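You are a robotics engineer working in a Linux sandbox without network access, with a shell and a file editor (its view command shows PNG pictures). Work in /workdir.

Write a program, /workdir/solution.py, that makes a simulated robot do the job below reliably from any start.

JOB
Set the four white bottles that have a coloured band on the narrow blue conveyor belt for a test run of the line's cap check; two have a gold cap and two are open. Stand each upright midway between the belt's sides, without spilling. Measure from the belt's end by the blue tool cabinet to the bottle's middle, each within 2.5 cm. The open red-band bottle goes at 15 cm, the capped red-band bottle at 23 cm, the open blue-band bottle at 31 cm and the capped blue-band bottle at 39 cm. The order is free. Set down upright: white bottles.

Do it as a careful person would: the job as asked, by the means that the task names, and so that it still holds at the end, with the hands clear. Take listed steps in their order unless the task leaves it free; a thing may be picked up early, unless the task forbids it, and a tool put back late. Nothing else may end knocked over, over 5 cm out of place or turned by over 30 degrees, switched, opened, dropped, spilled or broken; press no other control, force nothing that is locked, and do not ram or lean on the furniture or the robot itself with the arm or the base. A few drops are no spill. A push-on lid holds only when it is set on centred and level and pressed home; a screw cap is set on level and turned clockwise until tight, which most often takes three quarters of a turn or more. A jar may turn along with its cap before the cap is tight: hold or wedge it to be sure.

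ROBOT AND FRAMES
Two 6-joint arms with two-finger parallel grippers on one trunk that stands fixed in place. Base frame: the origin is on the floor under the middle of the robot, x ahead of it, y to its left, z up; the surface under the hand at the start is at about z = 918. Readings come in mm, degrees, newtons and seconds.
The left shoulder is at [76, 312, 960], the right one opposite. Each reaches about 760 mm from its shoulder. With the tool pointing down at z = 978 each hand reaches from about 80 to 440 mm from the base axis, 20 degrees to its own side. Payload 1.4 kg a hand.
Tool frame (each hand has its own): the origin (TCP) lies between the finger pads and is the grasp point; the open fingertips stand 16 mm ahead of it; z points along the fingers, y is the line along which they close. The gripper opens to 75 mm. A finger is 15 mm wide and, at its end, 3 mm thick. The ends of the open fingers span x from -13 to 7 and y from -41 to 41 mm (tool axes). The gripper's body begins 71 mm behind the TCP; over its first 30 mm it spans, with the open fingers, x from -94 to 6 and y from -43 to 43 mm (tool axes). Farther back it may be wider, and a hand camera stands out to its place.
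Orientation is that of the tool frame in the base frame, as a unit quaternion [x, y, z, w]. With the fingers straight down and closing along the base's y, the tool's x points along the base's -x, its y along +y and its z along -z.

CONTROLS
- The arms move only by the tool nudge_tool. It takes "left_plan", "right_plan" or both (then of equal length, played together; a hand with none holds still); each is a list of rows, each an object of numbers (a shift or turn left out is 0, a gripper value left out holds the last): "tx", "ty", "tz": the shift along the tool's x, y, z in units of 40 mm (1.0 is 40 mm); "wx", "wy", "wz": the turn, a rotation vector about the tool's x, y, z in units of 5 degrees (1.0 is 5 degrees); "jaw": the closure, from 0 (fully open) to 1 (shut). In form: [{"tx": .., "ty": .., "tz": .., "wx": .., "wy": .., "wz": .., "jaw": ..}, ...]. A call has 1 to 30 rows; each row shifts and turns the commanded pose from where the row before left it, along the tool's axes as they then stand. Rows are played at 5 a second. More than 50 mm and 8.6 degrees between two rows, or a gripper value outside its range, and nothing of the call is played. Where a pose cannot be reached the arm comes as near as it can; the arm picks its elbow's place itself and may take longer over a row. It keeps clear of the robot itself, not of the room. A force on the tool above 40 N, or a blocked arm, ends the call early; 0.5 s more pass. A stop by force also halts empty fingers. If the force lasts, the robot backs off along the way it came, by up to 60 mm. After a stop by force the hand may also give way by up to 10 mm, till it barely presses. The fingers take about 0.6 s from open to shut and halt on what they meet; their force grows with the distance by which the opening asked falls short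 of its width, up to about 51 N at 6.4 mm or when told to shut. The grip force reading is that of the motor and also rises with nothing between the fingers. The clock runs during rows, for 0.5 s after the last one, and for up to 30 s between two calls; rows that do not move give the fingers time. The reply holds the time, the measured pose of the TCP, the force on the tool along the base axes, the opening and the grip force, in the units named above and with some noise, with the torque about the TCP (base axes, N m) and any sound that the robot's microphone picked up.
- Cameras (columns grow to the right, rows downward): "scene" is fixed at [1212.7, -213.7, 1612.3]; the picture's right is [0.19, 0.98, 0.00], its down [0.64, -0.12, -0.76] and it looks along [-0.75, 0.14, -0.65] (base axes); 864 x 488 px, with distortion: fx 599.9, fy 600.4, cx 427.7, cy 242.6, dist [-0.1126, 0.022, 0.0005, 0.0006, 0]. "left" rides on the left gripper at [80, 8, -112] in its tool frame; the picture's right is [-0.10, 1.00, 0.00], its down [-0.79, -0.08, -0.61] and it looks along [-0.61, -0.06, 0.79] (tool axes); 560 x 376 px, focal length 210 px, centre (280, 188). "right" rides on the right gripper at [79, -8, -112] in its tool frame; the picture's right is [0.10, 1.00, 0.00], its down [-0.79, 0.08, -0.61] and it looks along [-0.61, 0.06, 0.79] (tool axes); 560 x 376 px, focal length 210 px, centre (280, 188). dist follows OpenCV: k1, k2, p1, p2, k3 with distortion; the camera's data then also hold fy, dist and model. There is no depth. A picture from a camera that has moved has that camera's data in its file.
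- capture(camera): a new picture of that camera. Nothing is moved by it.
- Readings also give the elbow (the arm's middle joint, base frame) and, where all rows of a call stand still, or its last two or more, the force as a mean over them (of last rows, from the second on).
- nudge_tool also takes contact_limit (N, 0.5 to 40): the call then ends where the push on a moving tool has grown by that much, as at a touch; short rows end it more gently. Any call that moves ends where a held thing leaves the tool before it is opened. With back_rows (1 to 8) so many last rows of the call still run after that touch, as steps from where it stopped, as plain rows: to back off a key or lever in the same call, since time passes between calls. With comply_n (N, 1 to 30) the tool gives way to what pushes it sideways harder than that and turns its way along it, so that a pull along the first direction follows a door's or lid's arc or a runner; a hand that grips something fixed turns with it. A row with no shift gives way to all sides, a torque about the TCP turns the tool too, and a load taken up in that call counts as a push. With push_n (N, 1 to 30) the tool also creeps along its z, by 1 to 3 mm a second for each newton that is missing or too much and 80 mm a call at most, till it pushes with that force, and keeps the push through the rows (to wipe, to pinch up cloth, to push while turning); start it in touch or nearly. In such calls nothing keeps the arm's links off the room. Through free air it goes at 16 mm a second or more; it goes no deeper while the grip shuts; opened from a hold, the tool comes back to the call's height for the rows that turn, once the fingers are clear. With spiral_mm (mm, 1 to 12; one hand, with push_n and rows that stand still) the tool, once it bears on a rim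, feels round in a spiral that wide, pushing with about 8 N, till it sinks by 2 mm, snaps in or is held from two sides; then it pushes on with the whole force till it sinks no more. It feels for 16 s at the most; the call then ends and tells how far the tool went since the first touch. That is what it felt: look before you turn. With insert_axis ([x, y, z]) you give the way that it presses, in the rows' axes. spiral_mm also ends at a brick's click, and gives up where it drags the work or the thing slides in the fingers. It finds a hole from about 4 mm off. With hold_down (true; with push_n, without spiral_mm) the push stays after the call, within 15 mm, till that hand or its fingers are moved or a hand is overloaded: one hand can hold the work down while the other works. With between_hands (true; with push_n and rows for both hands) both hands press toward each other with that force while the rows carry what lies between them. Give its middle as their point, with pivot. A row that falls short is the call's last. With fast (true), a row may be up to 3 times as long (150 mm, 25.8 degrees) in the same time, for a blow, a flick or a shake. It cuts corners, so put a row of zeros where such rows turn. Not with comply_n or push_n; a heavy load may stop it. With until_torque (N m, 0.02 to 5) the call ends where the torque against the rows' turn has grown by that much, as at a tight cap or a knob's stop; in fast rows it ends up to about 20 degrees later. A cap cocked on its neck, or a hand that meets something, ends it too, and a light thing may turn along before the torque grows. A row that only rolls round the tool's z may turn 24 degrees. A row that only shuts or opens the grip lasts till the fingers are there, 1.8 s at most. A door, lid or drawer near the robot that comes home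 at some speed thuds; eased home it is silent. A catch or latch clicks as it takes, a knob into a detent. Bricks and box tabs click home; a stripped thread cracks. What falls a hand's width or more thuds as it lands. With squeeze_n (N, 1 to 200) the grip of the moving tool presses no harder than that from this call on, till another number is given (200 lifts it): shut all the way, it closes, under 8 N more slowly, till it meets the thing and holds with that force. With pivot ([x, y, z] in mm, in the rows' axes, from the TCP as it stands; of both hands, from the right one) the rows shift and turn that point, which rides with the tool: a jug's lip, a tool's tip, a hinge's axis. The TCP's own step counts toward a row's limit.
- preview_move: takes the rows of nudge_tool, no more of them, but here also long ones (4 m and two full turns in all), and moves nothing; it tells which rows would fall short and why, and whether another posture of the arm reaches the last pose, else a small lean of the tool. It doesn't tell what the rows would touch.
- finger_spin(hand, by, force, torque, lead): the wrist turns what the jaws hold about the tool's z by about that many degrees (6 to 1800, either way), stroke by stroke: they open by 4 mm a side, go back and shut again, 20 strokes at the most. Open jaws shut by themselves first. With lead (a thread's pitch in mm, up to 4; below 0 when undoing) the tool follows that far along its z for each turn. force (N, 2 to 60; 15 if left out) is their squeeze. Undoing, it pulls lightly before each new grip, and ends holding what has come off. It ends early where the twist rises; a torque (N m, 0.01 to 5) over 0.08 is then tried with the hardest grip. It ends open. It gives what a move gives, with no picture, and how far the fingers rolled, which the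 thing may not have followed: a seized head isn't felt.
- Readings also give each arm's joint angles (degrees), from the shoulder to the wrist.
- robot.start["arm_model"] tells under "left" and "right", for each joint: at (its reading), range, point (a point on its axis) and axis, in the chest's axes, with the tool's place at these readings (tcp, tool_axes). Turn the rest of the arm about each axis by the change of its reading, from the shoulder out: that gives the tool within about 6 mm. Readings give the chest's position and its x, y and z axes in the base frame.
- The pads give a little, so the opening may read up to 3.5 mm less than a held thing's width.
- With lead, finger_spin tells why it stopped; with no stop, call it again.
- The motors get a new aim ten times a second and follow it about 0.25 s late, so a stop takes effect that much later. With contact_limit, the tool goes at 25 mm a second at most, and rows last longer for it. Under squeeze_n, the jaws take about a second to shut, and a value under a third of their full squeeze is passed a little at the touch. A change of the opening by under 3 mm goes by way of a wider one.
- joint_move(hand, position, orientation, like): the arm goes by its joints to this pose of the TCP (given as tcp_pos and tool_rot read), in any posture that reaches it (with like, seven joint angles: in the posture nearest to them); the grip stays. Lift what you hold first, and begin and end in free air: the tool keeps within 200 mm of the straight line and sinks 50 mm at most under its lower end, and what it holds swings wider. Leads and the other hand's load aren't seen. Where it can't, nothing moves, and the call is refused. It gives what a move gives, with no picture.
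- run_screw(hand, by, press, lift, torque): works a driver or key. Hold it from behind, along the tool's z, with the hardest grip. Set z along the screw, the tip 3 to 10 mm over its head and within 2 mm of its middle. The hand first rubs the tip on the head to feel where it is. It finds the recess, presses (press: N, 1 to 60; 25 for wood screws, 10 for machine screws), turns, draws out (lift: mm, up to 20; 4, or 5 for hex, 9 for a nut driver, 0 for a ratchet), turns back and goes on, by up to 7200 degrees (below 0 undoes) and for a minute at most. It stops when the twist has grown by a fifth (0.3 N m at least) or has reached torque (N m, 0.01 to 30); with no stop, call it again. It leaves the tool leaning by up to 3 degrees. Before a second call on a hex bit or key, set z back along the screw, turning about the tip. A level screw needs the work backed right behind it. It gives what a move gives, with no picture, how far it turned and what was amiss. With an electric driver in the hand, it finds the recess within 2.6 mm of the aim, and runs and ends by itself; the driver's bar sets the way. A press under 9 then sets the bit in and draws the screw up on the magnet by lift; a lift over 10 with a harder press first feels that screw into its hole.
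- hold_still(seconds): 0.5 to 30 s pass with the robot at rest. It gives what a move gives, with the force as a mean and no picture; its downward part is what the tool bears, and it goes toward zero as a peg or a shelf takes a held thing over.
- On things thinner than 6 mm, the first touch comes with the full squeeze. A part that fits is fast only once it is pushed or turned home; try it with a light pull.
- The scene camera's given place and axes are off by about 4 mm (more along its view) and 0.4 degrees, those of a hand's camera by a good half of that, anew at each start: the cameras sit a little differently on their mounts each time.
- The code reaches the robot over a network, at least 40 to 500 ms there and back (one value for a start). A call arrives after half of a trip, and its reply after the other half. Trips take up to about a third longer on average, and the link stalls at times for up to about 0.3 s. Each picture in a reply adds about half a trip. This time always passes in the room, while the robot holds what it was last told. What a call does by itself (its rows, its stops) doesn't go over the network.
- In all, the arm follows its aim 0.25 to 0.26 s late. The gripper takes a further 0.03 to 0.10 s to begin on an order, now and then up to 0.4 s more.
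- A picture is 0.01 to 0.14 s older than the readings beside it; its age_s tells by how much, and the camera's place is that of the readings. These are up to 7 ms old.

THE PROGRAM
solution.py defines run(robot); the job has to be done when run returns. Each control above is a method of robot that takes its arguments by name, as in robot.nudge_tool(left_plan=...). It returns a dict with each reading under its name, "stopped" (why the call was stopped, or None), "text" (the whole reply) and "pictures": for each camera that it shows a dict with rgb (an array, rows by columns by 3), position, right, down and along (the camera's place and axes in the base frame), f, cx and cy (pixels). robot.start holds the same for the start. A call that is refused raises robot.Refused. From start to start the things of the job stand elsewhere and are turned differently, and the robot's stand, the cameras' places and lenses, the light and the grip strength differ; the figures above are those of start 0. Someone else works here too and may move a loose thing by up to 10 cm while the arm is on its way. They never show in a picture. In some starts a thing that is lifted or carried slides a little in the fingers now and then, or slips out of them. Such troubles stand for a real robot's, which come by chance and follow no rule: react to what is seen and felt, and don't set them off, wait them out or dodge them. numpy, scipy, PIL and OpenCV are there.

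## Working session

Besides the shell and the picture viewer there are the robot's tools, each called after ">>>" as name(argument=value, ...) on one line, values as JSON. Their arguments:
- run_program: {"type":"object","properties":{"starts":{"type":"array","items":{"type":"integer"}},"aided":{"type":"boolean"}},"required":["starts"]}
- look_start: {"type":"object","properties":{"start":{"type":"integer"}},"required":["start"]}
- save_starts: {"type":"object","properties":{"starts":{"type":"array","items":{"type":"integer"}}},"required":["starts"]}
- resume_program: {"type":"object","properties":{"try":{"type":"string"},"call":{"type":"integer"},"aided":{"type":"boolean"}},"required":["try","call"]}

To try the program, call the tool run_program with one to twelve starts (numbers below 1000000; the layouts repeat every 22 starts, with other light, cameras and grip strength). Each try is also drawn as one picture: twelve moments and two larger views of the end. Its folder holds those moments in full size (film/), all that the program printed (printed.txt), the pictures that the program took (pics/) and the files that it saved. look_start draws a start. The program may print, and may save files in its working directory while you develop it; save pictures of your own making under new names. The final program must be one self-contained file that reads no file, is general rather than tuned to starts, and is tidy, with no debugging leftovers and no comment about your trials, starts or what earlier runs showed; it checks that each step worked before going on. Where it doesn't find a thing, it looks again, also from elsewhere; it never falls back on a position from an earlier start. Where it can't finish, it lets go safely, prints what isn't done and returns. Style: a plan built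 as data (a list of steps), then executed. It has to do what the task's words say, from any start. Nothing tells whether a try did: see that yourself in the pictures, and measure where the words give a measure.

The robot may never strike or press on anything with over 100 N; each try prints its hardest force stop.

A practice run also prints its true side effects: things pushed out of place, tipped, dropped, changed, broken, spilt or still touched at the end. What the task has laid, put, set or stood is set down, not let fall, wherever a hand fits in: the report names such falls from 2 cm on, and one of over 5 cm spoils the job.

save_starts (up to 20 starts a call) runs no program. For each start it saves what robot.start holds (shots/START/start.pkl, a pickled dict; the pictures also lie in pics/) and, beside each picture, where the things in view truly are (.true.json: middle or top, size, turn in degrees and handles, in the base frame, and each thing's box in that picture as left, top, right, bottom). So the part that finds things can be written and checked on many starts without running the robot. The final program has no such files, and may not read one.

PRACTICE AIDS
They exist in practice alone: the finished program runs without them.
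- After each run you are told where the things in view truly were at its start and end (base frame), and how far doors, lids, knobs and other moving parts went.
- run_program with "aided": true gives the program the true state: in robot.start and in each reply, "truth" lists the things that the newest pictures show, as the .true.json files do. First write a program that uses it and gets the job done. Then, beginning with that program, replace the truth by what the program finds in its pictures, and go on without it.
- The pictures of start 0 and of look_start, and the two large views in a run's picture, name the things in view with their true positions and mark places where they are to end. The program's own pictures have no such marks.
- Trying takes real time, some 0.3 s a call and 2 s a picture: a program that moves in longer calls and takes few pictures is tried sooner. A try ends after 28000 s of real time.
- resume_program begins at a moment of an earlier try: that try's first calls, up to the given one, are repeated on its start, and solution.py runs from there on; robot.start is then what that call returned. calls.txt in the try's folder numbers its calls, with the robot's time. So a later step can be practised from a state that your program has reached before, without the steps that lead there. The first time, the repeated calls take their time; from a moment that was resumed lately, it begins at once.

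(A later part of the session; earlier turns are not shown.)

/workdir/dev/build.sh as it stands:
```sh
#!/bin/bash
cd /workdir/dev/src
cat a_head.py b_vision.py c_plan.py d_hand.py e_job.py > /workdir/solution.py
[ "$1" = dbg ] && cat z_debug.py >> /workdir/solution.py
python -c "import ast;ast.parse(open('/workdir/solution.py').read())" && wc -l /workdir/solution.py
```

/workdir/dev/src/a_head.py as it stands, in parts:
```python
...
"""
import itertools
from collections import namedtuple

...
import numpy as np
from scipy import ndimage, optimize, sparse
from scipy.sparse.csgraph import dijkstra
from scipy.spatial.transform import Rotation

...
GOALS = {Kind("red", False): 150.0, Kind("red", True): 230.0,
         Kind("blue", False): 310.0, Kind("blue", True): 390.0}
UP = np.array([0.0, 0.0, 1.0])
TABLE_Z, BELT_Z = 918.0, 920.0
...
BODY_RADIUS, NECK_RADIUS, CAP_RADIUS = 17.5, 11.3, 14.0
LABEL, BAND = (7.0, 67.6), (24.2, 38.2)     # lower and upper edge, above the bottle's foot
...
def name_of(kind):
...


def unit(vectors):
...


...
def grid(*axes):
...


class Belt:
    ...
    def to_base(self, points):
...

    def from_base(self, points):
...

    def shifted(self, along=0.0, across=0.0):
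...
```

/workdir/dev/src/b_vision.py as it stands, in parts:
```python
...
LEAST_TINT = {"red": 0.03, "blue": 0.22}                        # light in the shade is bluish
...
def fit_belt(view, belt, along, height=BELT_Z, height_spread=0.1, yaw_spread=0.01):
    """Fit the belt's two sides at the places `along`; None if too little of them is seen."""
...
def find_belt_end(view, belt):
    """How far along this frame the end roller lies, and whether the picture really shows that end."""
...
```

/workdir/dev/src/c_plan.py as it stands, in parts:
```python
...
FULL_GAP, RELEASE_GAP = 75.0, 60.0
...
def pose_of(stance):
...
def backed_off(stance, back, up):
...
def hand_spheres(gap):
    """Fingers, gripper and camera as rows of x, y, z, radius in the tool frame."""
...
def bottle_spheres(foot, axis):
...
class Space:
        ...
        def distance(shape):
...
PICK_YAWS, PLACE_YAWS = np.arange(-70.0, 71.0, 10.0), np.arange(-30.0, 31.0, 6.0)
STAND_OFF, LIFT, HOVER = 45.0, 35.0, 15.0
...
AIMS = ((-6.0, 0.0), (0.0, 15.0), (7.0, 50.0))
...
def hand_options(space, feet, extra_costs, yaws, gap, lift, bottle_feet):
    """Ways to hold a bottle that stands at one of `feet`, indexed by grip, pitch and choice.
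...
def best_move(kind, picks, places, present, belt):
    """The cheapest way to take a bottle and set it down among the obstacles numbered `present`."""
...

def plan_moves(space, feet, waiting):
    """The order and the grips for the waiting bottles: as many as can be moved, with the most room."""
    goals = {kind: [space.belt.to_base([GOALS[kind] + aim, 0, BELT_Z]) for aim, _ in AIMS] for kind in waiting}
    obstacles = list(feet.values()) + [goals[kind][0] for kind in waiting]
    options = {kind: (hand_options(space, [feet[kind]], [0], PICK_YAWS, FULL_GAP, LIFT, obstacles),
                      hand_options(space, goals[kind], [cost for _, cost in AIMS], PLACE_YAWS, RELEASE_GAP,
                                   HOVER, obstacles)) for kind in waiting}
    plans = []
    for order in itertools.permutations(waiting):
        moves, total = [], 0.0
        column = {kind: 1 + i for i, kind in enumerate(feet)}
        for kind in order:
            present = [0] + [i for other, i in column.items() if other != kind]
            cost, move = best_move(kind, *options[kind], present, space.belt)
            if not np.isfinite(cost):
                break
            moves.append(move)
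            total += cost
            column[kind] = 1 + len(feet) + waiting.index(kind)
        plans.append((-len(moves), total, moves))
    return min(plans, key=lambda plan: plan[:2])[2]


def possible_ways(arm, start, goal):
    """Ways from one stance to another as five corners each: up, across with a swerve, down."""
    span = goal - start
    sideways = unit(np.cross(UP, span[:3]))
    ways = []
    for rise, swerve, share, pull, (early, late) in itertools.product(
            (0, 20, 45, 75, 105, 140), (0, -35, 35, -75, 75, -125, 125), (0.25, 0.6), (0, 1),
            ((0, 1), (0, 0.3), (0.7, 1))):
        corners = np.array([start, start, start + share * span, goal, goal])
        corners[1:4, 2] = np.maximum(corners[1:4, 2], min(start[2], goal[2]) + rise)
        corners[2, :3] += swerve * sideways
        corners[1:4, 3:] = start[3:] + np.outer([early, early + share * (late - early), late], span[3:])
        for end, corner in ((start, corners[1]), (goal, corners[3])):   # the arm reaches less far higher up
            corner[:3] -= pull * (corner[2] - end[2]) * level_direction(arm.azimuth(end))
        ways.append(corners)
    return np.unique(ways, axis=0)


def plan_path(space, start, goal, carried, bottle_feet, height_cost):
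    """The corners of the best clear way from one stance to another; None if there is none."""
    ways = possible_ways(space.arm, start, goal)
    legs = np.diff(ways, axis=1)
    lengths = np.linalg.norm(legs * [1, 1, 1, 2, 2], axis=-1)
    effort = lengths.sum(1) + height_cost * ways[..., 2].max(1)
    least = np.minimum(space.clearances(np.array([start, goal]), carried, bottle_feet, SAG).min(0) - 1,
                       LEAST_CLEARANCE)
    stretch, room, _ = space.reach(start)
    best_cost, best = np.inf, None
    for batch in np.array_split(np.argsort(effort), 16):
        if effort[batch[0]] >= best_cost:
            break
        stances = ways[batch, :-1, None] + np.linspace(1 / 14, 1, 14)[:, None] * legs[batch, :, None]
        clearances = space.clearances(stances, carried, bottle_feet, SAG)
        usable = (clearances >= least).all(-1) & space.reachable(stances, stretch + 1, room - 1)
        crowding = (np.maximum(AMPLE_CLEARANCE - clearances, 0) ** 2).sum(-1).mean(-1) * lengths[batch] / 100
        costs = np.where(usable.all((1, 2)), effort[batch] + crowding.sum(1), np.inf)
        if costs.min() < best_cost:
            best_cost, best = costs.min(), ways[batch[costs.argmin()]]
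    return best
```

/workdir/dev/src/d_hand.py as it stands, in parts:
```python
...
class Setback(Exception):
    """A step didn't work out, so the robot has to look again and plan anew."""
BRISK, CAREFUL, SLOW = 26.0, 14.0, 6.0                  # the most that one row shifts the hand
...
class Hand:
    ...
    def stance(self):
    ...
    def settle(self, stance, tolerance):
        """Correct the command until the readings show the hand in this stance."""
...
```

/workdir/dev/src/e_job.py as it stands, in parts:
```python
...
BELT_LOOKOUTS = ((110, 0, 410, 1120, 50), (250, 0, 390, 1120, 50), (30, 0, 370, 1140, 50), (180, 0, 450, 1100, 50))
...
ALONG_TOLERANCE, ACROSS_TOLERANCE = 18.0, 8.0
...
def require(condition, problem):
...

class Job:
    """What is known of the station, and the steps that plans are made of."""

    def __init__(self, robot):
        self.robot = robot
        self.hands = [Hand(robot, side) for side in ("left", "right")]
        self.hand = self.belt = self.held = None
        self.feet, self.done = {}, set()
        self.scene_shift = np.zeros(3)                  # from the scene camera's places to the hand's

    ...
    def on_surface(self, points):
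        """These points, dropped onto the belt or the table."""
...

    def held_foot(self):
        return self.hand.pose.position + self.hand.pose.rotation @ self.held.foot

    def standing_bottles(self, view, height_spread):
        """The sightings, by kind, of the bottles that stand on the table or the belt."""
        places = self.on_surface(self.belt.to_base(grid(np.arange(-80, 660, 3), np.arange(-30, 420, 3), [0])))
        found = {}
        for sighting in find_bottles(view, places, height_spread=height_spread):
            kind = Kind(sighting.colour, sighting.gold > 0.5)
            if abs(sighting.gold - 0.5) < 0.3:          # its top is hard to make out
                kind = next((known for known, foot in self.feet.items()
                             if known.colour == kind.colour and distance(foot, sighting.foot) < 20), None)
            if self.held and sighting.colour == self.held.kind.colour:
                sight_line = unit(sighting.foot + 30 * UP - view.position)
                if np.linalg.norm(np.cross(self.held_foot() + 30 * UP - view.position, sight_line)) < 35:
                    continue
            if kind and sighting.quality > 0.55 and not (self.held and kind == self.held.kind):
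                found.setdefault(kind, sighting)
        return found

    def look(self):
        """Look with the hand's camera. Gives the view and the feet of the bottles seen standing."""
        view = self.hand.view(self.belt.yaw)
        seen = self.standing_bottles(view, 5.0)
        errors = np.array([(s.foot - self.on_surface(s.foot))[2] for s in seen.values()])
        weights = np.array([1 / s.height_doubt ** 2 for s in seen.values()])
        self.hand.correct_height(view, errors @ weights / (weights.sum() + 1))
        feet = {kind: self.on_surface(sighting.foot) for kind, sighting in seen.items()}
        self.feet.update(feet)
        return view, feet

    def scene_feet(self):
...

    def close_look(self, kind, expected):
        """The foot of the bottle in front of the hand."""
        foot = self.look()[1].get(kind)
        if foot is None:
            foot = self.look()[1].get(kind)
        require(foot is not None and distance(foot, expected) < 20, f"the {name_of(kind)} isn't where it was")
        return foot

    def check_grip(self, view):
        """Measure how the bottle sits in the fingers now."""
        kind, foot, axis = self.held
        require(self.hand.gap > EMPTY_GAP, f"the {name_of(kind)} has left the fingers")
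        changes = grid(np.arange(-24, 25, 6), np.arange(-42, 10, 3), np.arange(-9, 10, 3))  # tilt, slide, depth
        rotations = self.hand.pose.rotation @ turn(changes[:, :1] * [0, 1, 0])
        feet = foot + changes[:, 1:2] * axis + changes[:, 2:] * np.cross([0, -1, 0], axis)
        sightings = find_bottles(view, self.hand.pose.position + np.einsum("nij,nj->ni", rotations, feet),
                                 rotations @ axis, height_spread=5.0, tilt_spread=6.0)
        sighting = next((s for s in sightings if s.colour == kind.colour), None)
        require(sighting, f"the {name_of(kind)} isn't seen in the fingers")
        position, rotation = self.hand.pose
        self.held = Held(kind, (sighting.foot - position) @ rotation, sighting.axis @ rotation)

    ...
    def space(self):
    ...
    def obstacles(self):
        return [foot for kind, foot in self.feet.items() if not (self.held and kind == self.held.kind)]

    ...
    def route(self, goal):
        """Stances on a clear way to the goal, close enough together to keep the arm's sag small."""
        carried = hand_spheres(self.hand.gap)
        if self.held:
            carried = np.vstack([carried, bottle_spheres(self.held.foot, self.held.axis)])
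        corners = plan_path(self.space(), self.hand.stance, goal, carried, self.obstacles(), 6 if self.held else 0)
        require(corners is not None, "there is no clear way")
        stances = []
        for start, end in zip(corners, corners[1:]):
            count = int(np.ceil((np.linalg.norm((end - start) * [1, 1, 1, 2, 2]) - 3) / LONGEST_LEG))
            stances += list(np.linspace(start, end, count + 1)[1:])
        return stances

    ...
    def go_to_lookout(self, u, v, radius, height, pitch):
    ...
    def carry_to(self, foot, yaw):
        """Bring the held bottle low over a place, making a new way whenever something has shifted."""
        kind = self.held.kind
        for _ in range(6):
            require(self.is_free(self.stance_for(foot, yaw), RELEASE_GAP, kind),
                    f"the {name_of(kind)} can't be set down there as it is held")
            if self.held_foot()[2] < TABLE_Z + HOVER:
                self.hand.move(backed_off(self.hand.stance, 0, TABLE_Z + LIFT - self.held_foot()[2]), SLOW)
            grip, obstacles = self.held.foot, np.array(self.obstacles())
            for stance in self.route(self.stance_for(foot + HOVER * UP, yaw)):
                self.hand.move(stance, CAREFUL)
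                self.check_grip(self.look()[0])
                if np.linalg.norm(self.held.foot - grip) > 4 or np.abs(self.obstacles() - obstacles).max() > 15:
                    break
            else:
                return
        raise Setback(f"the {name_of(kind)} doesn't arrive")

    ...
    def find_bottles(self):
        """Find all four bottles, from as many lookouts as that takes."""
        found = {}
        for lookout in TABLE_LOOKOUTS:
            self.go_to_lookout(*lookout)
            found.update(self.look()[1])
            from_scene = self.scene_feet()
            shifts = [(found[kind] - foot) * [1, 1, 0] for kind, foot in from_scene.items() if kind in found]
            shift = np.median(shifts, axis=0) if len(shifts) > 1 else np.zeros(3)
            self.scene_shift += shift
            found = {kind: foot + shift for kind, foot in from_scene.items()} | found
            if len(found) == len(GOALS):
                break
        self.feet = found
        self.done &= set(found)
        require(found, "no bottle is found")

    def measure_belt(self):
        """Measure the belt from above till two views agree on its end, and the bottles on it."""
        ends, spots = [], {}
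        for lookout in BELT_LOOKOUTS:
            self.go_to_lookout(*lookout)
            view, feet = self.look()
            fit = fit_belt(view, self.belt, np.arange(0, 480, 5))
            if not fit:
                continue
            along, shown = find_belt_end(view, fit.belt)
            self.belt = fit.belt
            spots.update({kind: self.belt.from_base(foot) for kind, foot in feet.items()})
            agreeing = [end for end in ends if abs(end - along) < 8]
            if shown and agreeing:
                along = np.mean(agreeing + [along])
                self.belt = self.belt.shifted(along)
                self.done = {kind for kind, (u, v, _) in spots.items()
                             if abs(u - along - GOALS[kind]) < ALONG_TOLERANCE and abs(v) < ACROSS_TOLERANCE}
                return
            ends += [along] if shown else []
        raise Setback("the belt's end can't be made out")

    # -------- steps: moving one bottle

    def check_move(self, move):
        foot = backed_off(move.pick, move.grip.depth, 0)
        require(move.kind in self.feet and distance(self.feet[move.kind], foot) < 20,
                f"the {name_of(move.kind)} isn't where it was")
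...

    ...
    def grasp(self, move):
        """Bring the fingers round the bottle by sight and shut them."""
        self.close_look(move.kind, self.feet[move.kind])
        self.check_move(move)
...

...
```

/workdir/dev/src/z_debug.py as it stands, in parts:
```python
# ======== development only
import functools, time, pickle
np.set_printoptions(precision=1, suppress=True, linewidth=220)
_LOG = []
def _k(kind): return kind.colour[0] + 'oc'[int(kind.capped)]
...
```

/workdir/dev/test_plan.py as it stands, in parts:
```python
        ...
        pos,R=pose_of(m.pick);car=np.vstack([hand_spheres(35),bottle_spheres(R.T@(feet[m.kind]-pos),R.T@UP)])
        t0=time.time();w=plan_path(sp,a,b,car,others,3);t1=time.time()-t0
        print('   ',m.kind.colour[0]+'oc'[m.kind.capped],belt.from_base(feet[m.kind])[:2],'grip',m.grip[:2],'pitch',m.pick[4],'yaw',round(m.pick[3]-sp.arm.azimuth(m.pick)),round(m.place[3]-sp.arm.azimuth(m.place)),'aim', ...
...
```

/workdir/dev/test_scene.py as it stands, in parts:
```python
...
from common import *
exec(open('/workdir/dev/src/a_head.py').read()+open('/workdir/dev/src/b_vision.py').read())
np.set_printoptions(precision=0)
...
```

View /workdir/dev/v.png

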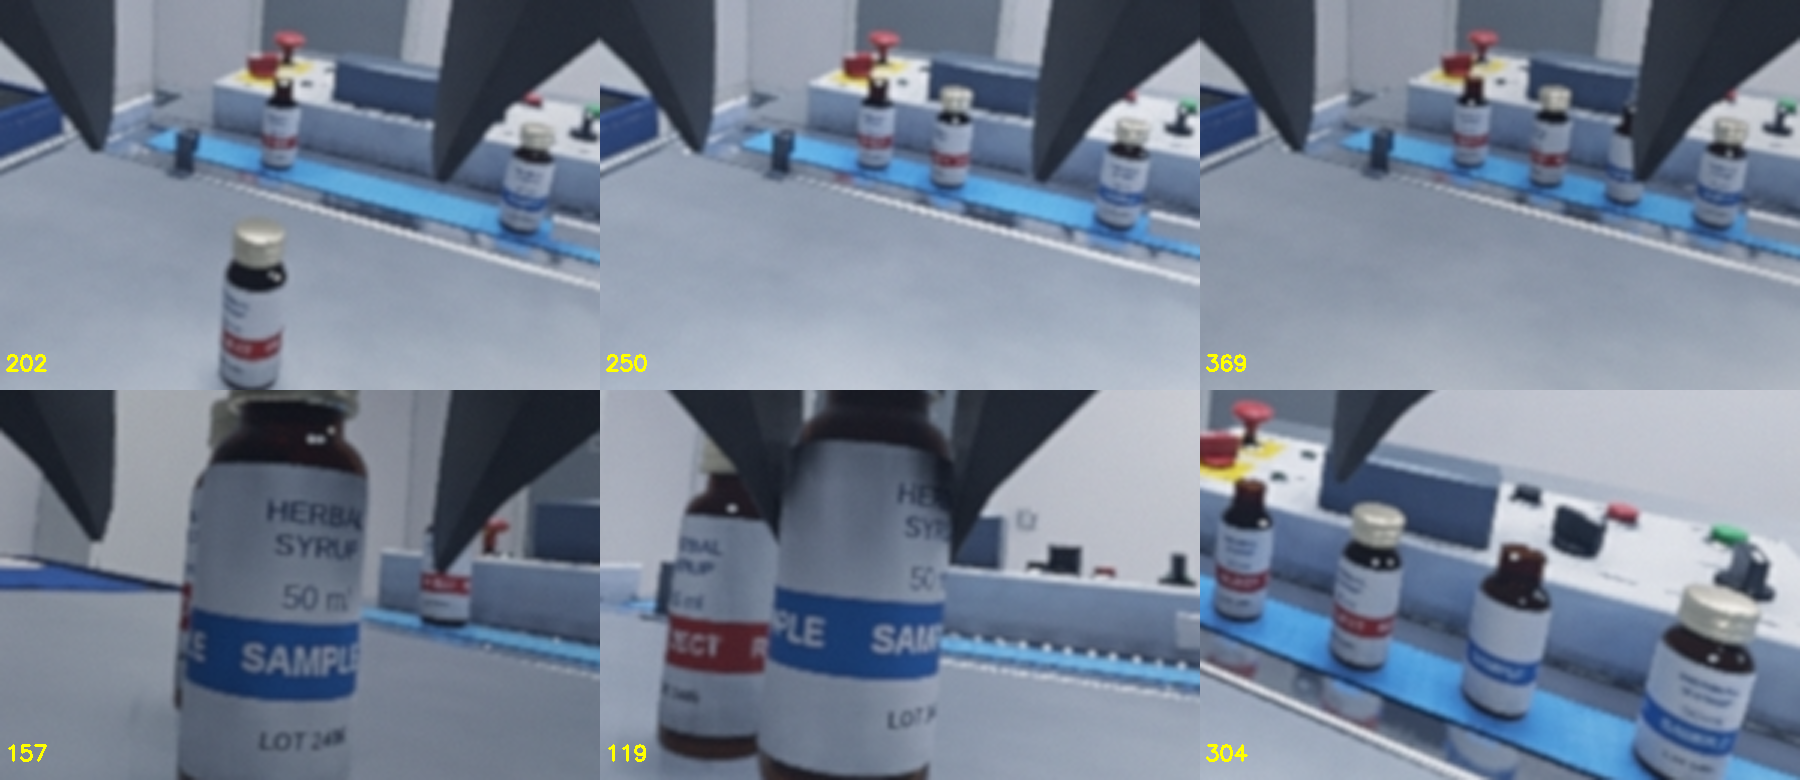

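```bash
cd /workdir && python - <<'EOF'
s=open('dev/src/e_job.py').read()
old=s[s.index('    def standing_bottles('):s.index('    def look(self):')]
new='''    def standing_bottles(self, view, height_spread):
        """The sightings, by kind, of the bottles that stand on the table or the belt."""
        places = self.on_surface(self.belt.to_base(grid(np.arange(-80, 660, 3), np.arange(-30, 420, 3), [0])))
        sightings = find_bottles(view, places, height_spread=height_spread)
        if self.held:
            to_held = self.held_foot() + BAND[0] * UP - view.position
            sightings = [s for s in sightings if s.colour != self.held.kind.colour
                         or np.linalg.norm(np.cross(to_held, unit(s.foot + BAND[0] * UP - view.position))) > 35]
        return identify(sightings, [kind for kind in GOALS if not self.holds(kind)], self.feet)

'''
s=s.replace(old,new)
s=s.replace('''class Job:
''','''def identify(sightings, kinds, known_feet):
    """Tell the sightings apart by their tops, and by where each bottle was seen last."""
    def stayed(sighting, kind):
        return kind in known_feet and distance(known_feet[kind], sighting.foot) < 20

    def evidence(sighting, kind):
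        return 1.6 * stayed(sighting, kind) - abs(sighting.gold - kind.capped)

    found = {}
    for colour in LEAST_TINT:
        pair = [kind for kind in kinds if kind.colour == colour]
        seen = [s for s in sightings if s.colour == colour
                and s.quality > (0.5 if any(stayed(s, kind) for kind in pair) else 0.65)][:len(pair)]
        options = sorted(((sum(map(evidence, seen, order)), order)
                          for order in itertools.permutations(pair, len(seen))), reverse=True)
        if len(options) == 1 or options[0][0] > options[1][0] + 0.5:
            found.update(zip(options[0][1], seen))
    return found


class Job:
''')
s=s.replace('''    def held_foot(self):''','''    def holds(self, kind):
        return bool(self.held) and self.held.kind == kind

    def held_foot(self):''')
s=s.replace("if not (self.held and kind == self.held.kind)]","if not self.holds(kind)]")
s=s.replace('''        feet = {kind: self.on_surface(sighting.foot) for kind, sighting in seen.items()}
        self.feet.update(feet)
        return view, feet
''','''        self.feet.update({kind: self.on_surface(sighting.foot) for kind, sighting in seen.items()})
        return view, seen
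''').replace("Gives the view and the feet of the bottles seen standing.","Gives the view and the sightings of standing bottles.")
old=s[s.index('    def close_look('):s.index('    def check_grip(')]
new='''    def close_look(self, kind):
        """The sighting of the bottle that should stand in front of the hand."""
        expected = self.feet[kind]
        sighting = self.look()[1].get(kind) or self.look()[1].get(kind)
        require(sighting and distance(sighting.foot, expected) < 20, f"the {name_of(kind)} isn't where it was")
        return sighting

'''
s=s.replace(old,new)
s=s.replace("self.close_look(move.kind, self.feet[move.kind])","self.close_look(move.kind)")
s=s.replace('''        self.close_look(move.kind)
        self.check_move(move)
        self.hand.settle(stand_off''','''        if abs(self.close_look(move.kind).gold - move.kind.capped) > 0.7:
            self.feet = {kind._replace(capped=kind.capped != (kind.colour == move.kind.colour)): foot
                         for kind, foot in self.feet.items()}
            raise Setback(f"the two {move.kind.colour}-band bottles were mistaken for each other")
        self.check_move(move)
        self.hand.settle(stand_off''')
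s=s.replace("found.update(self.look()[1])","found.update({kind: self.feet[kind] for kind in self.look()[1]})")
old=s[s.index('    def measure_belt('):s.index('    # -------- steps: moving one bottle')]
new='''    def measure_belt(self):
        """Measure the belt from above, and with it the bottles on it, till two views agree on its end."""
        ends, spots, end = [], {}, None
        for lookout in BELT_LOOKOUTS:
            self.go_to_lookout(*lookout)
            view, seen = self.look()
            fit = fit_belt(view, self.belt, np.arange(0, 480, 5))
            if fit:
                self.belt = fit.belt
                for kind in seen:
                    spots.setdefault(kind, []).append(self.belt.from_base(self.feet[kind]))
                along, shown = find_belt_end(view, self.belt)
                ends += [along] if shown else []
                agreeing = [other for other in ends if abs(other - along) < 8]
                end = np.mean(agreeing) if len(agreeing) > 1 else end
            if end is not None and all(kind in spots for kind, foot in self.feet.items() if foot[2] == BELT_Z):
                break
        require(end is not None, "the belt's end can't be made out")
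        self.belt = self.belt.shifted(end)
        errors = {kind: np.abs(np.mean(spots[kind], axis=0)[:2] - [end + GOALS[kind], 0]) for kind in spots}
        self.done = {kind for kind, error in errors.items() if (error < [ALONG_TOLERANCE, ACROSS_TOLERANCE]).all()}

'''
s=s.replace(old,new)
s=s.replace('''                self.hand.move(stance, CAREFUL)
                self.check_grip''','''                self.hand.move(stance, CAREFUL if stance[2] > self.hand.stance[2] - 10 else SLOW)
                self.check_grip''')
open('dev/src/e_job.py','w').write(s)

s=open('dev/src/c_plan.py').read()
old=s[s.index('def plan_moves('):s.index('def possible_ways(')]
s=s.replace(old,'')
s=s.replace("def possible_ways(arm, start, goal):","def possible_ways(arm, start, goal, rises):").replace("(0, 20, 45, 75, 105, 140), (0, -35","rises, (0, -35")
s=s.replace('''def plan_path(space, start, goal, carried, bottle_feet, height_cost):
    """The corners of the best clear way from one stance to another; None if there is none."""
    ways = possible_ways(space.arm, start, goal)''','''def plan_path(space, start, goal, carried, bottle_feet, height_cost=0.0, rises=(0, 20, 45, 75, 105, 140)):
    """The cost and the corners of the best clear way from one stance to another, or infinity and None."""
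    ways = possible_ways(space.arm, start, goal, rises)''')
s=s.replace("height_cost * ways[..., 2].max(1)","height_cost * (ways[..., 2].max(1) - min(start[2], goal[2]))")
s=s.replace("np.array_split(np.argsort(effort), 16)","np.array_split(np.argsort(effort), len(ways) // 30 + 1)")
s=s.replace("    return best\n","    return best_cost, best\n")
s+='''

def low_carry_cost(space, move, foot, bottle_feet):
    """What the detours and narrows cost if the bottle is carried just above the table."""
    position, rotation = pose_of(move.pick)
    carried = np.vstack([hand_spheres(2 * BODY_RADIUS), bottle_spheres((foot - position) @ rotation, UP @ rotation)])
    start, goal = backed_off(move.pick, 0, LIFT), backed_off(move.place, 0, HOVER)
    cost, _ = plan_path(space, start, goal, carried, bottle_feet, rises=(LIFT - HOVER,))
    return min(cost - np.linalg.norm((goal - start)[:3]), 1000) / 4


def plan_moves(space, feet, waiting):
    """The order and the grips for the waiting bottles: as many as can be moved, with the most room."""
    goals = {kind: [space.belt.to_base([GOALS[kind] + aim, 0, BELT_Z]) for aim, _ in AIMS] for kind in waiting}
    obstacles = list(feet.values()) + [goals[kind][0] for kind in waiting]
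    options = {kind: (hand_options(space, [feet[kind]], [0], PICK_YAWS, FULL_GAP, LIFT, obstacles),
                      hand_options(space, goals[kind], [cost for _, cost in AIMS], PLACE_YAWS, RELEASE_GAP,
                                   HOVER, obstacles)) for kind in waiting}

    @functools.cache
    def best_plan(moved):
        """The number of bottles left over, the cost and the moves, once these bottles are on the belt."""
        plans = [(len(waiting) - len(moved), 0.0, [])]
        for kind in (kind for kind in waiting if kind not in moved):
            present = [len(feet) + waiting.index(other) if other in moved else index
                       for index, other in enumerate(feet) if other != kind]
            cost, move = best_move(kind, *options[kind], [0] + [1 + index for index in present], space.belt)
            if np.isfinite(cost):
                cost += low_carry_cost(space, move, feet[kind], [obstacles[index] for index in present])
                left_over, later_cost, later_moves = best_plan(moved | {kind})
                plans.append((left_over, cost + later_cost, [move] + later_moves))
        return min(plans, key=lambda plan: plan[:2])

    return best_plan(frozenset())[2]
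'''
open('dev/src/c_plan.py','w').write(s)
s=open('dev/src/e_job.py').read()
s=s.replace("corners = plan_path(","_, corners = plan_path(")
open('dev/src/e_job.py','w').write(s)
s=open('dev/src/a_head.py').read()
s=s.replace("import itertools\n","import functools\nimport itertools\n").replace("from scipy import ndimage, optimize, sparse\nfrom scipy.sparse.csgraph import dijkstra\n","from scipy import ndimage\n")
open('dev/src/a_head.py','w').write(s)
s=open('dev/test_plan.py').read()
s=s.replace("w=plan_path(sp,a,b,car,others,3)","w=plan_path(sp,a,b,car,others,6)[1]")
open('dev/test_plan.py','w').write(s)
EOF
python dev/test_plan.py | awk '/start/{printf "\n%s %s %s: ",$1,$(NF-1),$NF; next}{match($0,/grip \([0-9]+/); g=substr($0,RSTART+6,2); match($0,/clr.*carry [0-9None]+/); printf "%s g%s %s | ",$1,g,substr($0,RSTART+4,RLENGTH-4)}'; dev/build.sh dbg
```

```text
0 4 5.8s: bc g59 31.0 23.0 carry 37 | ro g59 28.0 29.0 carry 37 | rc g50 36.0 23.0 carry 37 | bo g85 33.0 19.0 carry 37 | 
1 4 5.6s: bc g59 27.0 23.0 carry 37 | rc g50 40.0 37.0 carry 37 | bo g50 32.0 17.0 carry 37 | ro g85 35.0 25.0 carry 37 | 
2 4 18.2s: rc g50 29.0 39.0 carry 37 | bc g59 47.0 23.0 carry 37 | bo g50 32.0 17.0 carry 37 | ro g59 28.0 22.0 carry 37 | 
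3 4 6.0s: ro g85 27.0 40.0 carry 37 | rc g50 34.0 29.0 carry 37 | bc g85 54.0 26.0 carry 37 | bo g59 35.0 13.0 carry 37 | 
4 4 6.4s: rc g50 39.0 41.0 carry 37 | bc g59 49.0 23.0 carry 37 | bo g50 32.0 17.0 carry 37 | ro g50 38.0 23.0 carry 37 | 
5 4 6.0s: bc g59 35.0 22.0 carry 37 | ro g50 38.0 28.0 carry 37 | rc g50 39.0 22.0 carry 37 | bo g59 47.0 13.0 carry 37 | 
6 4 7.4s: bc g50 32.0 14.0 carry 37 | rc g50 34.0 33.0 carry 37 | bo g50 32.0 17.0 carry 37 | ro g85 29.0 24.0 carry 37 | 
7 4 5.8s: ro g50 32.0 28.0 carry 37 | rc g50 40.0 23.0 carry 37 | bc g59 47.0 23.0 carry 37 | bo g50 32.0 11.0 carry 37 | 
8 4 6.2s: ro g59 28.0 29.0 carry 37 | rc g50 27.0 23.0 carry 37 | bc g59 41.0 23.0 carry 37 | bo g59 28.0 14.0 carry 37 | 
9 4 8.3s: bc g59 47.0 23.0 carry 37 | rc g50 38.0 37.0 carry 37 | bo g50 32.0 17.0 carry 37 | ro g85 35.0 25.0 carry 37 | 
10 4 4.3s: rc g50 40.0 39.0 carry 37 | bo g50 38.0 29.0 carry 37 | bc g59 49.0 9.0 carry 37 | ro g59 28.0 22.0 carry 37 | 
11 4 6.5s: ro g50 38.0 26.0 carry 37 | rc g85 33.0 30.0 carry 37 | bc g59 44.0 23.0 carry 37 | bo g50 32.0 12.0 carry 37 | 
12 4 5.7s: bc g59 46.0 23.0 carry 37 | rc g50 39.0 41.0 carry 37 | bo g59 36.0 19.0 carry 37 | ro g59 35.0 24.0 carry 37 | 
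13 4 6.2s: rc g50 39.0 41.0 carry 37 | bc g59 46.0 23.0 carry 37 | bo g59 29.0 19.0 carry 37 | ro g50 40.0 23.0 carry 37 | 
14 4 6.0s: ro g59 28.0 29.0 carry 37 | rc g50 37.0 23.0 carry 37 | bc g59 37.0 23.0 carry 37 | bo g50 24.0 12.0 carry 37 | 
15 4 12.2s: bc g59 38.0 23.0 carry 37 | ro g50 29.0 28.0 carry 37 | rc g50 40.0 23.0 carry 37 | bo g50 32.0 11.0 carry 37 | 
16 4 6.0s: ro g59 28.0 29.0 carry 37 | rc g50 40.0 23.0 carry 37 | bc g59 41.0 23.0 carry 37 | bo g50 32.0 12.0 carry 37 | 
17 4 5.8s: bo g50 26.0 41.0 carry 37 | bc g59 44.0 13.0 carry 37 | rc g50 32.0 23.0 carry 37 | ro g59 32.0 24.0 carry 37 | 
18 4 5.1s: bc g59 41.0 23.0 carry 37 | rc g50 38.0 37.0 carry 37 | bo g50 32.0 17.0 carry 37 | ro g85 35.0 25.0 carry 37 | 
19 4 6.6s: ro g85 23.0 25.0 carry 37 | rc g85 31.0 18.0 carry 37 | bc g85 42.0 25.0 carry 37 | bo g85 32.0 19.0 carry 37 | 
20 4 6.3s: bc g59 49.0 23.0 carry 37 | rc g50 38.0 37.0 carry 37 | bo g50 32.0 17.0 carry 37 | ro g85 35.0 25.0 carry 37 | 
21 4 5.4s: bc g59 32.0 23.0 carry 37 | rc g50 39.0 39.0 carry 37 | bo g59 12.0 19.0 carry 37 | ro g59 35.0 24.0 carry 37 | 1223 /workdir/solution.py
```

>>> run_program(starts=[1,2,3,4,6,19], aided=true)

```text
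start 1: the program ran to its end; ended at 474 s after 300 calls; force stops 0; side effects: none; picture: runs/007_start1/film.png
truly, at the start (base frame, mm): sample bottle middle [423.0, -357.0, 964.0], turned 95.0 degrees; belt's tail end top [680.0, -190.0, 920.0], turned -180.0 degrees; sample bottle middle [402.0, -190.0, 964.0], turned 103.0 degrees; reject bottle middle [361.0, -109.0, 964.0], turned 154.0 degrees; reject bottle middle [447.0, -48.0, 964.0], turned -29.0 degrees; gold cap middle [402.0, -190.0, 1007.0], turned 103.0 degrees; stop gate middle [622.0, -356.0, 981.0], turned to 0.0 degrees (shut 0.0, open 90.0); inspection lamp switch middle [500.0, -462.0, 951.0], turned to 0.0 degrees (shut 0.0, open 90.0); gold cap middle [361.0, -109.0, 1007.0], turned 154.0 degrees; speed dial middle [805.0, -325.0, 986.0], turned to 45.0 degrees (shut 0.0, open 90.0); direction switch middle [805.0, -235.0, 986.0], turned to 0.0 degrees (shut 0.0, open 90.0); microfibre cloth middle [549.0, 599.0, 893.0]; white carton middle [790.0, -530.0, 938.0], turned 177.0 degrees; stop button middle [893.0, -270.0, 982.0], slid to -0.0 (shut 0.0, open 4.0); start button middle [893.0, -335.0, 982.0], slid to -0.0 (shut 0.0, open 4.0); jog button middle [893.0, -205.0, 982.0], slid to -0.0 (shut 0.0, open 4.0)
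truly, at the end (base frame, mm): sample bottle middle [676.0, -204.0, 966.0], turned 147.0 degrees; belt's tail end top [680.0, -190.0, 920.0], turned -180.0 degrees; sample bottle middle [681.0, -285.0, 966.0], turned 28.0 degrees; reject bottle middle [678.0, -124.0, 966.0], turned 139.0 degrees; reject bottle middle [677.0, -43.0, 966.0], turned -63.0 degrees; gold cap middle [678.0, -124.0, 1009.0], turned 139.0 degrees; stop gate middle [622.0, -356.0, 981.0], turned to 0.0 degrees (shut 0.0, open 90.0); gold cap middle [681.0, -285.0, 1009.0], turned 28.0 degrees; inspection lamp switch middle [500.0, -462.0, 951.0], turned to 0.0 degrees (shut 0.0, open 90.0); microfibre cloth middle [549.0, 599.0, 893.0]; direction switch middle [805.0, -235.0, 986.0], turned to 0.0 degrees (shut 0.0, open 90.0); speed dial middle [805.0, -325.0, 986.0], turned to 45.0 degrees (shut 0.0, open 90.0)
truly, parts that move: stop gate turns from 0 (shut) to 90 (open) degrees: 0 at the start, 0 to 0 on the way, 0 at the end; inspection lamp switch turns from 0 (shut) to 90 (open) degrees: 0 at the start, 0 to 0 on the way, 0 at the end; speed dial turns from 0 (shut) to 90 (open) degrees: 45 at the start, 45 to 45 on the way, 45 at the end; direction switch turns from 0 (shut) to 90 (open) degrees: 0 at the start, 0 to 0 on the way, 0 at the end; stop button slides from 0 (shut) to 4 (open) mm: -0 at the start, -0 to -0 on the way, -0 at the end; start button slides from 0 (shut) to 4 (open) mm: -0 at the start, -0 to -0 on the way, -0 at the end; jog button slides from 0 (shut) to 4 (open) mm: -0 at the start, -0 to -0 on the way, -0 at the end; main switch turns from 0 (shut) to 90 (open) degrees: 90 at the start, 90 to 90 on the way, 90 at the end
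Done: the open red-band bottle at 15 cm.
Done: the capped red-band bottle at 23 cm.
Done: the open blue-band bottle at 31 cm.
Done: the capped blue-band bottle at 39 cm.
calls 300 cpu 47

start 2: the program ran to its end; ended at 435 s after 240 calls; force stops 0; side effects: none; picture: runs/007_start2/film.png
truly, at the start (base frame, mm): sample bottle middle [502.0, -346.0, 964.0], turned 86.0 degrees; belt's tail end top [680.0, -240.0, 920.0], turned -180.0 degrees; sample bottle middle [433.0, -170.0, 964.0], turned -166.0 degrees; reject bottle middle [395.0, -115.0, 964.0], turned -178.0 degrees; reject bottle middle [529.0, 11.0, 964.0], turned -104.0 degrees; gold cap middle [433.0, -170.0, 1007.0], turned -166.0 degrees; stop gate middle [622.0, -406.0, 981.0], turned to 0.0 degrees (shut 0.0, open 90.0); gold cap middle [395.0, -115.0, 1007.0], turned -178.0 degrees; inspection lamp switch middle [500.0, -512.0, 951.0], turned to 0.0 degrees (shut 0.0, open 90.0); direction switch middle [805.0, -285.0, 986.0], turned to 0.0 degrees (shut 0.0, open 90.0); speed dial middle [805.0, -375.0, 986.0], turned to 45.0 degrees (shut 0.0, open 90.0); microfibre cloth middle [549.0, 549.0, 893.0]; main switch middle [805.0, -10.0, 985.0], turned to 90.0 degrees (shut 0.0, open 90.0); stop button middle [893.0, -320.0, 982.0], slid to -0.0 (shut 0.0, open 4.0); jog button middle [893.0, -255.0, 982.0], slid to -0.0 (shut 0.0, open 4.0); start button middle [893.0, -385.0, 982.0], slid to -0.0 (shut 0.0, open 4.0)
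truly, at the end (base frame, mm): sample bottle middle [677.0, -244.0, 966.0], turned 91.0 degrees; belt's tail end top [680.0, -240.0, 920.0], turned -180.0 degrees; sample bottle middle [676.0, -325.0, 966.0], turned 143.0 degrees; reject bottle middle [672.0, -166.0, 966.0], turned -130.0 degrees; reject bottle middle [677.0, -83.0, 966.0], turned -149.0 degrees; gold cap middle [672.0, -166.0, 1009.0], turned -130.0 degrees; gold cap middle [676.0, -325.0, 1009.0], turned 143.0 degrees; stop gate middle [622.0, -406.0, 981.0], turned to 0.0 degrees (shut 0.0, open 90.0); inspection lamp switch middle [500.0, -512.0, 951.0], turned to 0.0 degrees (shut 0.0, open 90.0); microfibre cloth middle [549.0, 549.0, 893.0]; direction switch middle [805.0, -285.0, 986.0], turned to 0.0 degrees (shut 0.0, open 90.0); main switch middle [805.0, -10.0, 985.0], turned to 90.0 degrees (shut 0.0, open 90.0); speed dial middle [805.0, -375.0, 986.0], turned to 45.0 degrees (shut 0.0, open 90.0)
truly, parts that move: stop gate turns from 0 (shut) to 90 (open) degrees: 0 at the start, 0 to 0 on the way, 0 at the end; inspection lamp switch turns from 0 (shut) to 90 (open) degrees: 0 at the start, 0 to 0 on the way, 0 at the end; direction switch turns from 0 (shut) to 90 (open) degrees: 0 at the start, 0 to 0 on the way, 0 at the end; speed dial turns from 0 (shut) to 90 (open) degrees: 45 at the start, 45 to 45 on the way, 45 at the end; main switch turns from 0 (shut) to 90 (open) degrees: 90 at the start, 90 to 90 on the way, 90 at the end; stop button slides from 0 (shut) to 4 (open) mm: -0 at the start, -0 to -0 on the way, -0 at the end; jog button slides from 0 (shut) to 4 (open) mm: -0 at the start, -0 to -0 on the way, -0 at the end; start button slides from 0 (shut) to 4 (open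) mm: -0 at the start, -0 to -0 on the way, -0 at the end
Done: the open red-band bottle at 15 cm.
Done: the capped red-band bottle at 23 cm.
Done: the open blue-band bottle at 31 cm.
Done: the capped blue-band bottle at 39 cm.
calls 240 cpu 65

start 3: the program ran to its end; ended at 344 s after 208 calls; force stops 0; side effects: none; picture: runs/007_start3/film.png
truly, at the start (base frame, mm): sample bottle middle [570.0, -403.0, 964.0], turned -22.0 degrees; belt's tail end top [680.0, -290.0, 920.0], turned -180.0 degrees; sample bottle middle [402.0, -269.0, 964.0], turned -52.0 degrees; reject bottle middle [373.0, -204.0, 964.0], turned -50.0 degrees; reject bottle middle [440.0, -170.0, 964.0], turned -85.0 degrees; inspection lamp switch middle [500.0, -562.0, 951.0], turned to 0.0 degrees (shut 0.0, open 90.0); microfibre cloth middle [549.0, 499.0, 893.0]; gold cap middle [402.0, -269.0, 1007.0], turned -52.0 degrees; gold cap middle [373.0, -204.0, 1007.0], turned -50.0 degrees
truly, at the end (base frame, mm): sample bottle middle [570.0, -403.0, 964.0], turned -22.0 degrees; belt's tail end top [680.0, -290.0, 920.0], turned -180.0 degrees; sample bottle middle [402.0, -269.0, 964.0], turned -52.0 degrees; reject bottle middle [373.0, -204.0, 964.0], turned -50.0 degrees; reject bottle middle [440.0, -170.0, 964.0], turned -85.0 degrees; gold cap middle [402.0, -269.0, 1007.0], turned -52.0 degrees; gold cap middle [373.0, -204.0, 1007.0], turned -50.0 degrees; stop gate middle [622.0, -456.0, 981.0], turned to 0.0 degrees (shut 0.0, open 90.0); microfibre cloth middle [549.0, 499.0, 893.0]; inspection lamp switch middle [500.0, -562.0, 951.0], turned to 0.0 degrees (shut 0.0, open 90.0); direction switch middle [805.0, -335.0, 986.0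], turned to 0.0 degrees (shut 0.0, open 90.0); speed dial middle [805.0, -425.0, 986.0], turned to 45.0 degrees (shut 0.0, open 90.0); main switch middle [805.0, -60.0, 985.0], turned to 90.0 degrees (shut 0.0, open 90.0)
truly, parts that move: inspection lamp switch turns from 0 (shut) to 90 (open) degrees: 0 at the start, 0 to 0 on the way, 0 at the end; stop gate turns from 0 (shut) to 90 (open) degrees: 0 at the start, 0 to 0 on the way, 0 at the end; main switch turns from 0 (shut) to 90 (open) degrees: 90 at the start, 90 to 90 on the way, 90 at the end; direction switch turns from 0 (shut) to 90 (open) degrees: 0 at the start, 0 to 0 on the way, 0 at the end; speed dial turns from 0 (shut) to 90 (open) degrees: 45 at the start, 45 to 45 on the way, 45 at the end
Looking again, as the arm doesn't follow its command.
Looking again, as the arm doesn't follow its command.
Looking again, as the arm doesn't follow its command.
Looking again, as something has come in the way.
Looking again, as the arm doesn't follow its command.
Looking again, as something has come in the way.
Looking again, as the open red-band bottle isn't where it was.
Looking again, as the capped blue-band bottle isn't where it was.
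Looking again, as the arm doesn't follow its command.
Looking again, as something has come in the way.
NOT DONE: the open red-band bottle at 15 cm.
NOT DONE: the capped red-band bottle at 23 cm.
NOT DONE: the open blue-band bottle at 31 cm.
NOT DONE: the capped blue-band bottle at 39 cm.
calls 208 cpu 80

start 4: the program ran to its end; ended at 659 s after 388 calls; force stops 0; side effects: none; picture: runs/007_start4/film.png
truly, at the start (base frame, mm): sample bottle middle [443.0, 141.0, 964.0], turned -154.0 degrees; belt's tail end top [680.0, 210.0, 920.0], turned -180.0 degrees; sample bottle middle [369.0, 175.0, 964.0], turned -95.0 degrees; reject bottle middle [325.0, 283.0, 964.0], turned 134.0 degrees; reject bottle middle [458.0, 414.0, 964.0], turned 100.0 degrees; gold cap middle [325.0, 283.0, 1007.0], turned 134.0 degrees; gold cap middle [369.0, 175.0, 1007.0], turned -95.0 degrees; tester hood middle [463.0, -420.0, 1046.0], turned to -0.0 degrees (shut 0.0, open 95.0); sample rack middle [370.0, -625.0, 933.0], turned -180.0 degrees; lab beaker middle [550.0, -615.0, 965.0], turned -180.0 degrees; stop gate middle [622.0, 44.0, 981.0], turned to 0.0 degrees (shut 0.0, open 90.0); inspection lamp switch middle [500.0, -62.0, 951.0], turned to 0.0 degrees (shut 0.0, open 90.0); white bottle middle [677.0, -452.0, 966.0], turned 103.0 degrees; check scale middle [480.0, -820.0, 927.0], turned 90.0 degrees
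truly, at the end (base frame, mm): sample bottle middle [443.0, 141.0, 964.0], turned -154.0 degrees; belt's tail end top [680.0, 210.0, 920.0], turned -180.0 degrees; sample bottle middle [369.0, 175.0, 964.0], turned -95.0 degrees; reject bottle middle [337.0, 265.0, 964.0], turned 132.0 degrees; reject bottle middle [458.0, 414.0, 964.0], turned 100.0 degrees; gold cap middle [337.0, 265.0, 1007.0], turned 132.0 degrees; gold cap middle [369.0, 175.0, 1007.0], turned -95.0 degrees; tester hood middle [463.0, -420.0, 1046.0], turned to -0.0 degrees (shut 0.0, open 95.0); sample rack middle [370.0, -625.0, 933.0], turned -180.0 degrees; stop gate middle [622.0, 44.0, 981.0], turned to 0.0 degrees (shut 0.0, open 90.0); lab beaker middle [550.0, -615.0, 965.0], turned -180.0 degrees; inspection lamp switch middle [500.0, -62.0, 951.0], turned to 0.0 degrees (shut 0.0, open 90.0); direction switch middle [805.0, 165.0, 986.0], turned to 0.0 degrees (shut 0.0, open 90.0); main switch middle [805.0, 440.0, 985.0], turned to 90.0 degrees (shut 0.0, open 90.0); speed dial middle [805.0, 75.0, 986.0], turned to 45.0 degrees (shut 0.0, open 90.0); check scale middle [480.0, -820.0, 927.0], turned 90.0 degrees
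truly, parts that move: tester hood turns from 0 (shut) to 95 (open) degrees: -0 at the start, -0 to -0 on the way, -0 at the end; stop gate turns from 0 (shut) to 90 (open) degrees: 0 at the start, 0 to 0 on the way, 0 at the end; inspection lamp switch turns from 0 (shut) to 90 (open) degrees: 0 at the start, 0 to 0 on the way, 0 at the end; main switch turns from 0 (shut) to 90 (open) degrees: 90 at the start, 90 to 90 on the way, 90 at the end; direction switch turns from 0 (shut) to 90 (open) degrees: 0 at the start, 0 to 0 on the way, 0 at the end; emergency stop slides from 0 (shut) to 8 (open) mm: 0 at the start, 0 to 0 on the way, 0 at the end; speed dial turns from 0 (shut) to 90 (open) degrees: 45 at the start, 45 to 45 on the way, 45 at the end; test button slides from 0 (shut) to 4 (open) mm: -0 at the start, -0 to -0 on the way, -0 at the end
Looking again, as the arm doesn't follow its command.
Looking again, as the arm doesn't follow its command.
Looking again, as the arm doesn't follow its command.
Looking again, as the arm doesn't follow its command.
Looking again, as the arm doesn't follow its command.
Looking again, as the arm doesn't follow its command.
Looking again, as the arm doesn't follow its command.
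Looking again, as the arm doesn't follow its command.
Looking again, as the arm doesn't follow its command.
Looking again, as the arm doesn't follow its command.
NOT DONE: the open red-band bottle at 15 cm.
NOT DONE: the capped red-band bottle at 23 cm.
NOT DONE: the open blue-band bottle at 31 cm.
NOT DONE: the capped blue-band bottle at 39 cm.
calls 388 cpu 124

start 6: the program ran to its end; ended at 546 s after 289 calls; force stops 0; side effects: none; picture: runs/007_start6/film.png
truly, at the start (base frame, mm): sample bottle middle [380.0, -456.0, 964.0], turned -111.0 degrees; belt's tail end top [629.0, -544.0, 920.0], turned 135.0 degrees; sample bottle middle [343.0, -374.0, 964.0], turned -138.0 degrees; reject bottle middle [499.0, -250.0, 964.0], turned 11.0 degrees; reject bottle middle [555.0, -281.0, 964.0], turned 136.0 degrees; gold cap middle [499.0, -250.0, 1007.0], turned 11.0 degrees; gold cap middle [343.0, -374.0, 1007.0], turned -138.0 degrees; stop gate middle [471.0, -621.0, 981.0], turned to 0.0 degrees (shut 0.0, open 90.0); inspection lamp switch middle [310.0, -610.0, 951.0], turned to 0.0 degrees (shut 0.0, open 90.0); direction switch middle [686.0, -665.0, 986.0], turned to 0.0 degrees (shut 0.0, open 90.0); main switch middle [880.0, -470.0, 985.0], turned to 90.0 degrees (shut 0.0, open 90.0)
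truly, at the end (base frame, mm): sample bottle middle [626.0, -542.0, 966.0], turned -115.0 degrees; belt's tail end top [629.0, -544.0, 920.0], turned 135.0 degrees; sample bottle middle [571.0, -602.0, 966.0], turned -172.0 degrees; reject bottle middle [682.0, -486.0, 966.0], turned 19.0 degrees; reject bottle middle [739.0, -428.0, 966.0], turned 95.0 degrees; stop gate middle [471.0, -621.0, 981.0], turned to 0.0 degrees (shut 0.0, open 90.0); gold cap middle [571.0, -602.0, 1009.0], turned -172.0 degrees; inspection lamp switch middle [310.0, -610.0, 951.0], turned to 0.0 degrees (shut 0.0, open 90.0); gold cap middle [682.0, -486.0, 1009.0], turned 19.0 degrees; direction switch middle [686.0, -665.0, 986.0], turned to 0.0 degrees (shut 0.0, open 90.0); speed dial middle [622.0, -728.0, 986.0], turned to 45.0 degrees (shut 0.0, open 90.0)
truly, parts that move: stop gate turns from 0 (shut) to 90 (open) degrees: 0 at the start, 0 to 0 on the way, 0 at the end; inspection lamp switch turns from 0 (shut) to 90 (open) degrees: 0 at the start, 0 to 0 on the way, 0 at the end; direction switch turns from 0 (shut) to 90 (open) degrees: 0 at the start, 0 to 0 on the way, 0 at the end; main switch turns from 0 (shut) to 90 (open) degrees: 90 at the start, 90 to 90 on the way, 90 at the end; speed dial turns from 0 (shut) to 90 (open) degrees: 45 at the start, 45 to 45 on the way, 45 at the end; jog button slides from 0 (shut) to 4 (open) mm: -0 at the start, -0 to -0 on the way, -0 at the end; stop button slides from 0 (shut) to 4 (open) mm: -0 at the start, -0 to -0 on the way, -0 at the end; counter reset button slides from 0 (shut) to 4 (open) mm: -0 at the start, -0 to -0 on the way, -0 at the end
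Done: the open red-band bottle at 15 cm.
Done: the capped red-band bottle at 23 cm.
Done: the open blue-band bottle at 31 cm.
Done: the capped blue-band bottle at 39 cm.
calls 289 cpu 47

start 19: the program ran to its end; ended at 315 s after 164 calls; force stops 0; side effects: none; picture: runs/007_start19/film.png
truly, at the start (base frame, mm): sample bottle middle [484.0, -311.0, 964.0], turned -133.0 degrees; belt's tail end top [730.0, -140.0, 920.0], turned -180.0 degrees; sample bottle middle [431.0, -221.0, 964.0], turned -126.0 degrees; reject bottle middle [381.0, -154.0, 964.0], turned -106.0 degrees; reject bottle middle [479.0, 15.0, 964.0], turned 108.0 degrees; gold cap middle [431.0, -221.0, 1007.0], turned -126.0 degrees; inspection lamp switch middle [550.0, -412.0, 951.0], turned to 0.0 degrees (shut 0.0, open 90.0); gold cap middle [381.0, -154.0, 1007.0], turned -106.0 degrees; tester hood middle [513.0, -770.0, 1046.0], turned to -0.0 degrees (shut 0.0, open 95.0)
truly, at the end (base frame, mm): sample bottle middle [484.0, -311.0, 964.0], turned -133.0 degrees; belt's tail end top [730.0, -140.0, 920.0], turned -180.0 degrees; sample bottle middle [431.0, -221.0, 964.0], turned -126.0 degrees; reject bottle middle [379.0, -150.0, 964.0], turned -105.0 degrees; reject bottle middle [480.0, 15.0, 964.0], turned 108.0 degrees; gold cap middle [431.0, -221.0, 1007.0], turned -126.0 degrees; gold cap middle [379.0, -150.0, 1007.0], turned -105.0 degrees; stop gate middle [672.0, -306.0, 981.0], turned to 0.0 degrees (shut 0.0, open 90.0); inspection lamp switch middle [550.0, -412.0, 951.0], turned to 0.0 degrees (shut 0.0, open 90.0); direction switch middle [855.0, -185.0, 986.0], turned to 0.0 degrees (shut 0.0, open 90.0)
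truly, parts that move: inspection lamp switch turns from 0 (shut) to 90 (open) degrees: 0 at the start, 0 to 0 on the way, 0 at the end; tester hood turns from 0 (shut) to 95 (open) degrees: -0 at the start, -0 to -0 on the way, -0 at the end; stop gate turns from 0 (shut) to 90 (open) degrees: 0 at the start, 0 to 0 on the way, 0 at the end; direction switch turns from 0 (shut) to 90 (open) degrees: 0 at the start, 0 to 0 on the way, 0 at the end; main switch turns from 0 (shut) to 90 (open) degrees: 90 at the start, 90 to 90 on the way, 90 at the end
Looking again, as the arm doesn't follow its command.
Looking again, as the arm doesn't follow its command.
Looking again, as the arm doesn't follow its command.
Looking again, as the arm doesn't follow its command.
Looking again, as the arm doesn't follow its command.
Looking again, as the arm doesn't follow its command.
Looking again, as the arm doesn't follow its command.
Looking again, as the arm doesn't follow its command.
Looking again, as the arm doesn't follow its command.
Looking again, as the arm doesn't follow its command.
NOT DONE: the open red-band bottle at 15 cm.
NOT DONE: the capped red-band bottle at 23 cm.
NOT DONE: the open blue-band bottle at 31 cm.
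NOT DONE: the capped blue-band bottle at 39 cm.
calls 164 cpu 46
```

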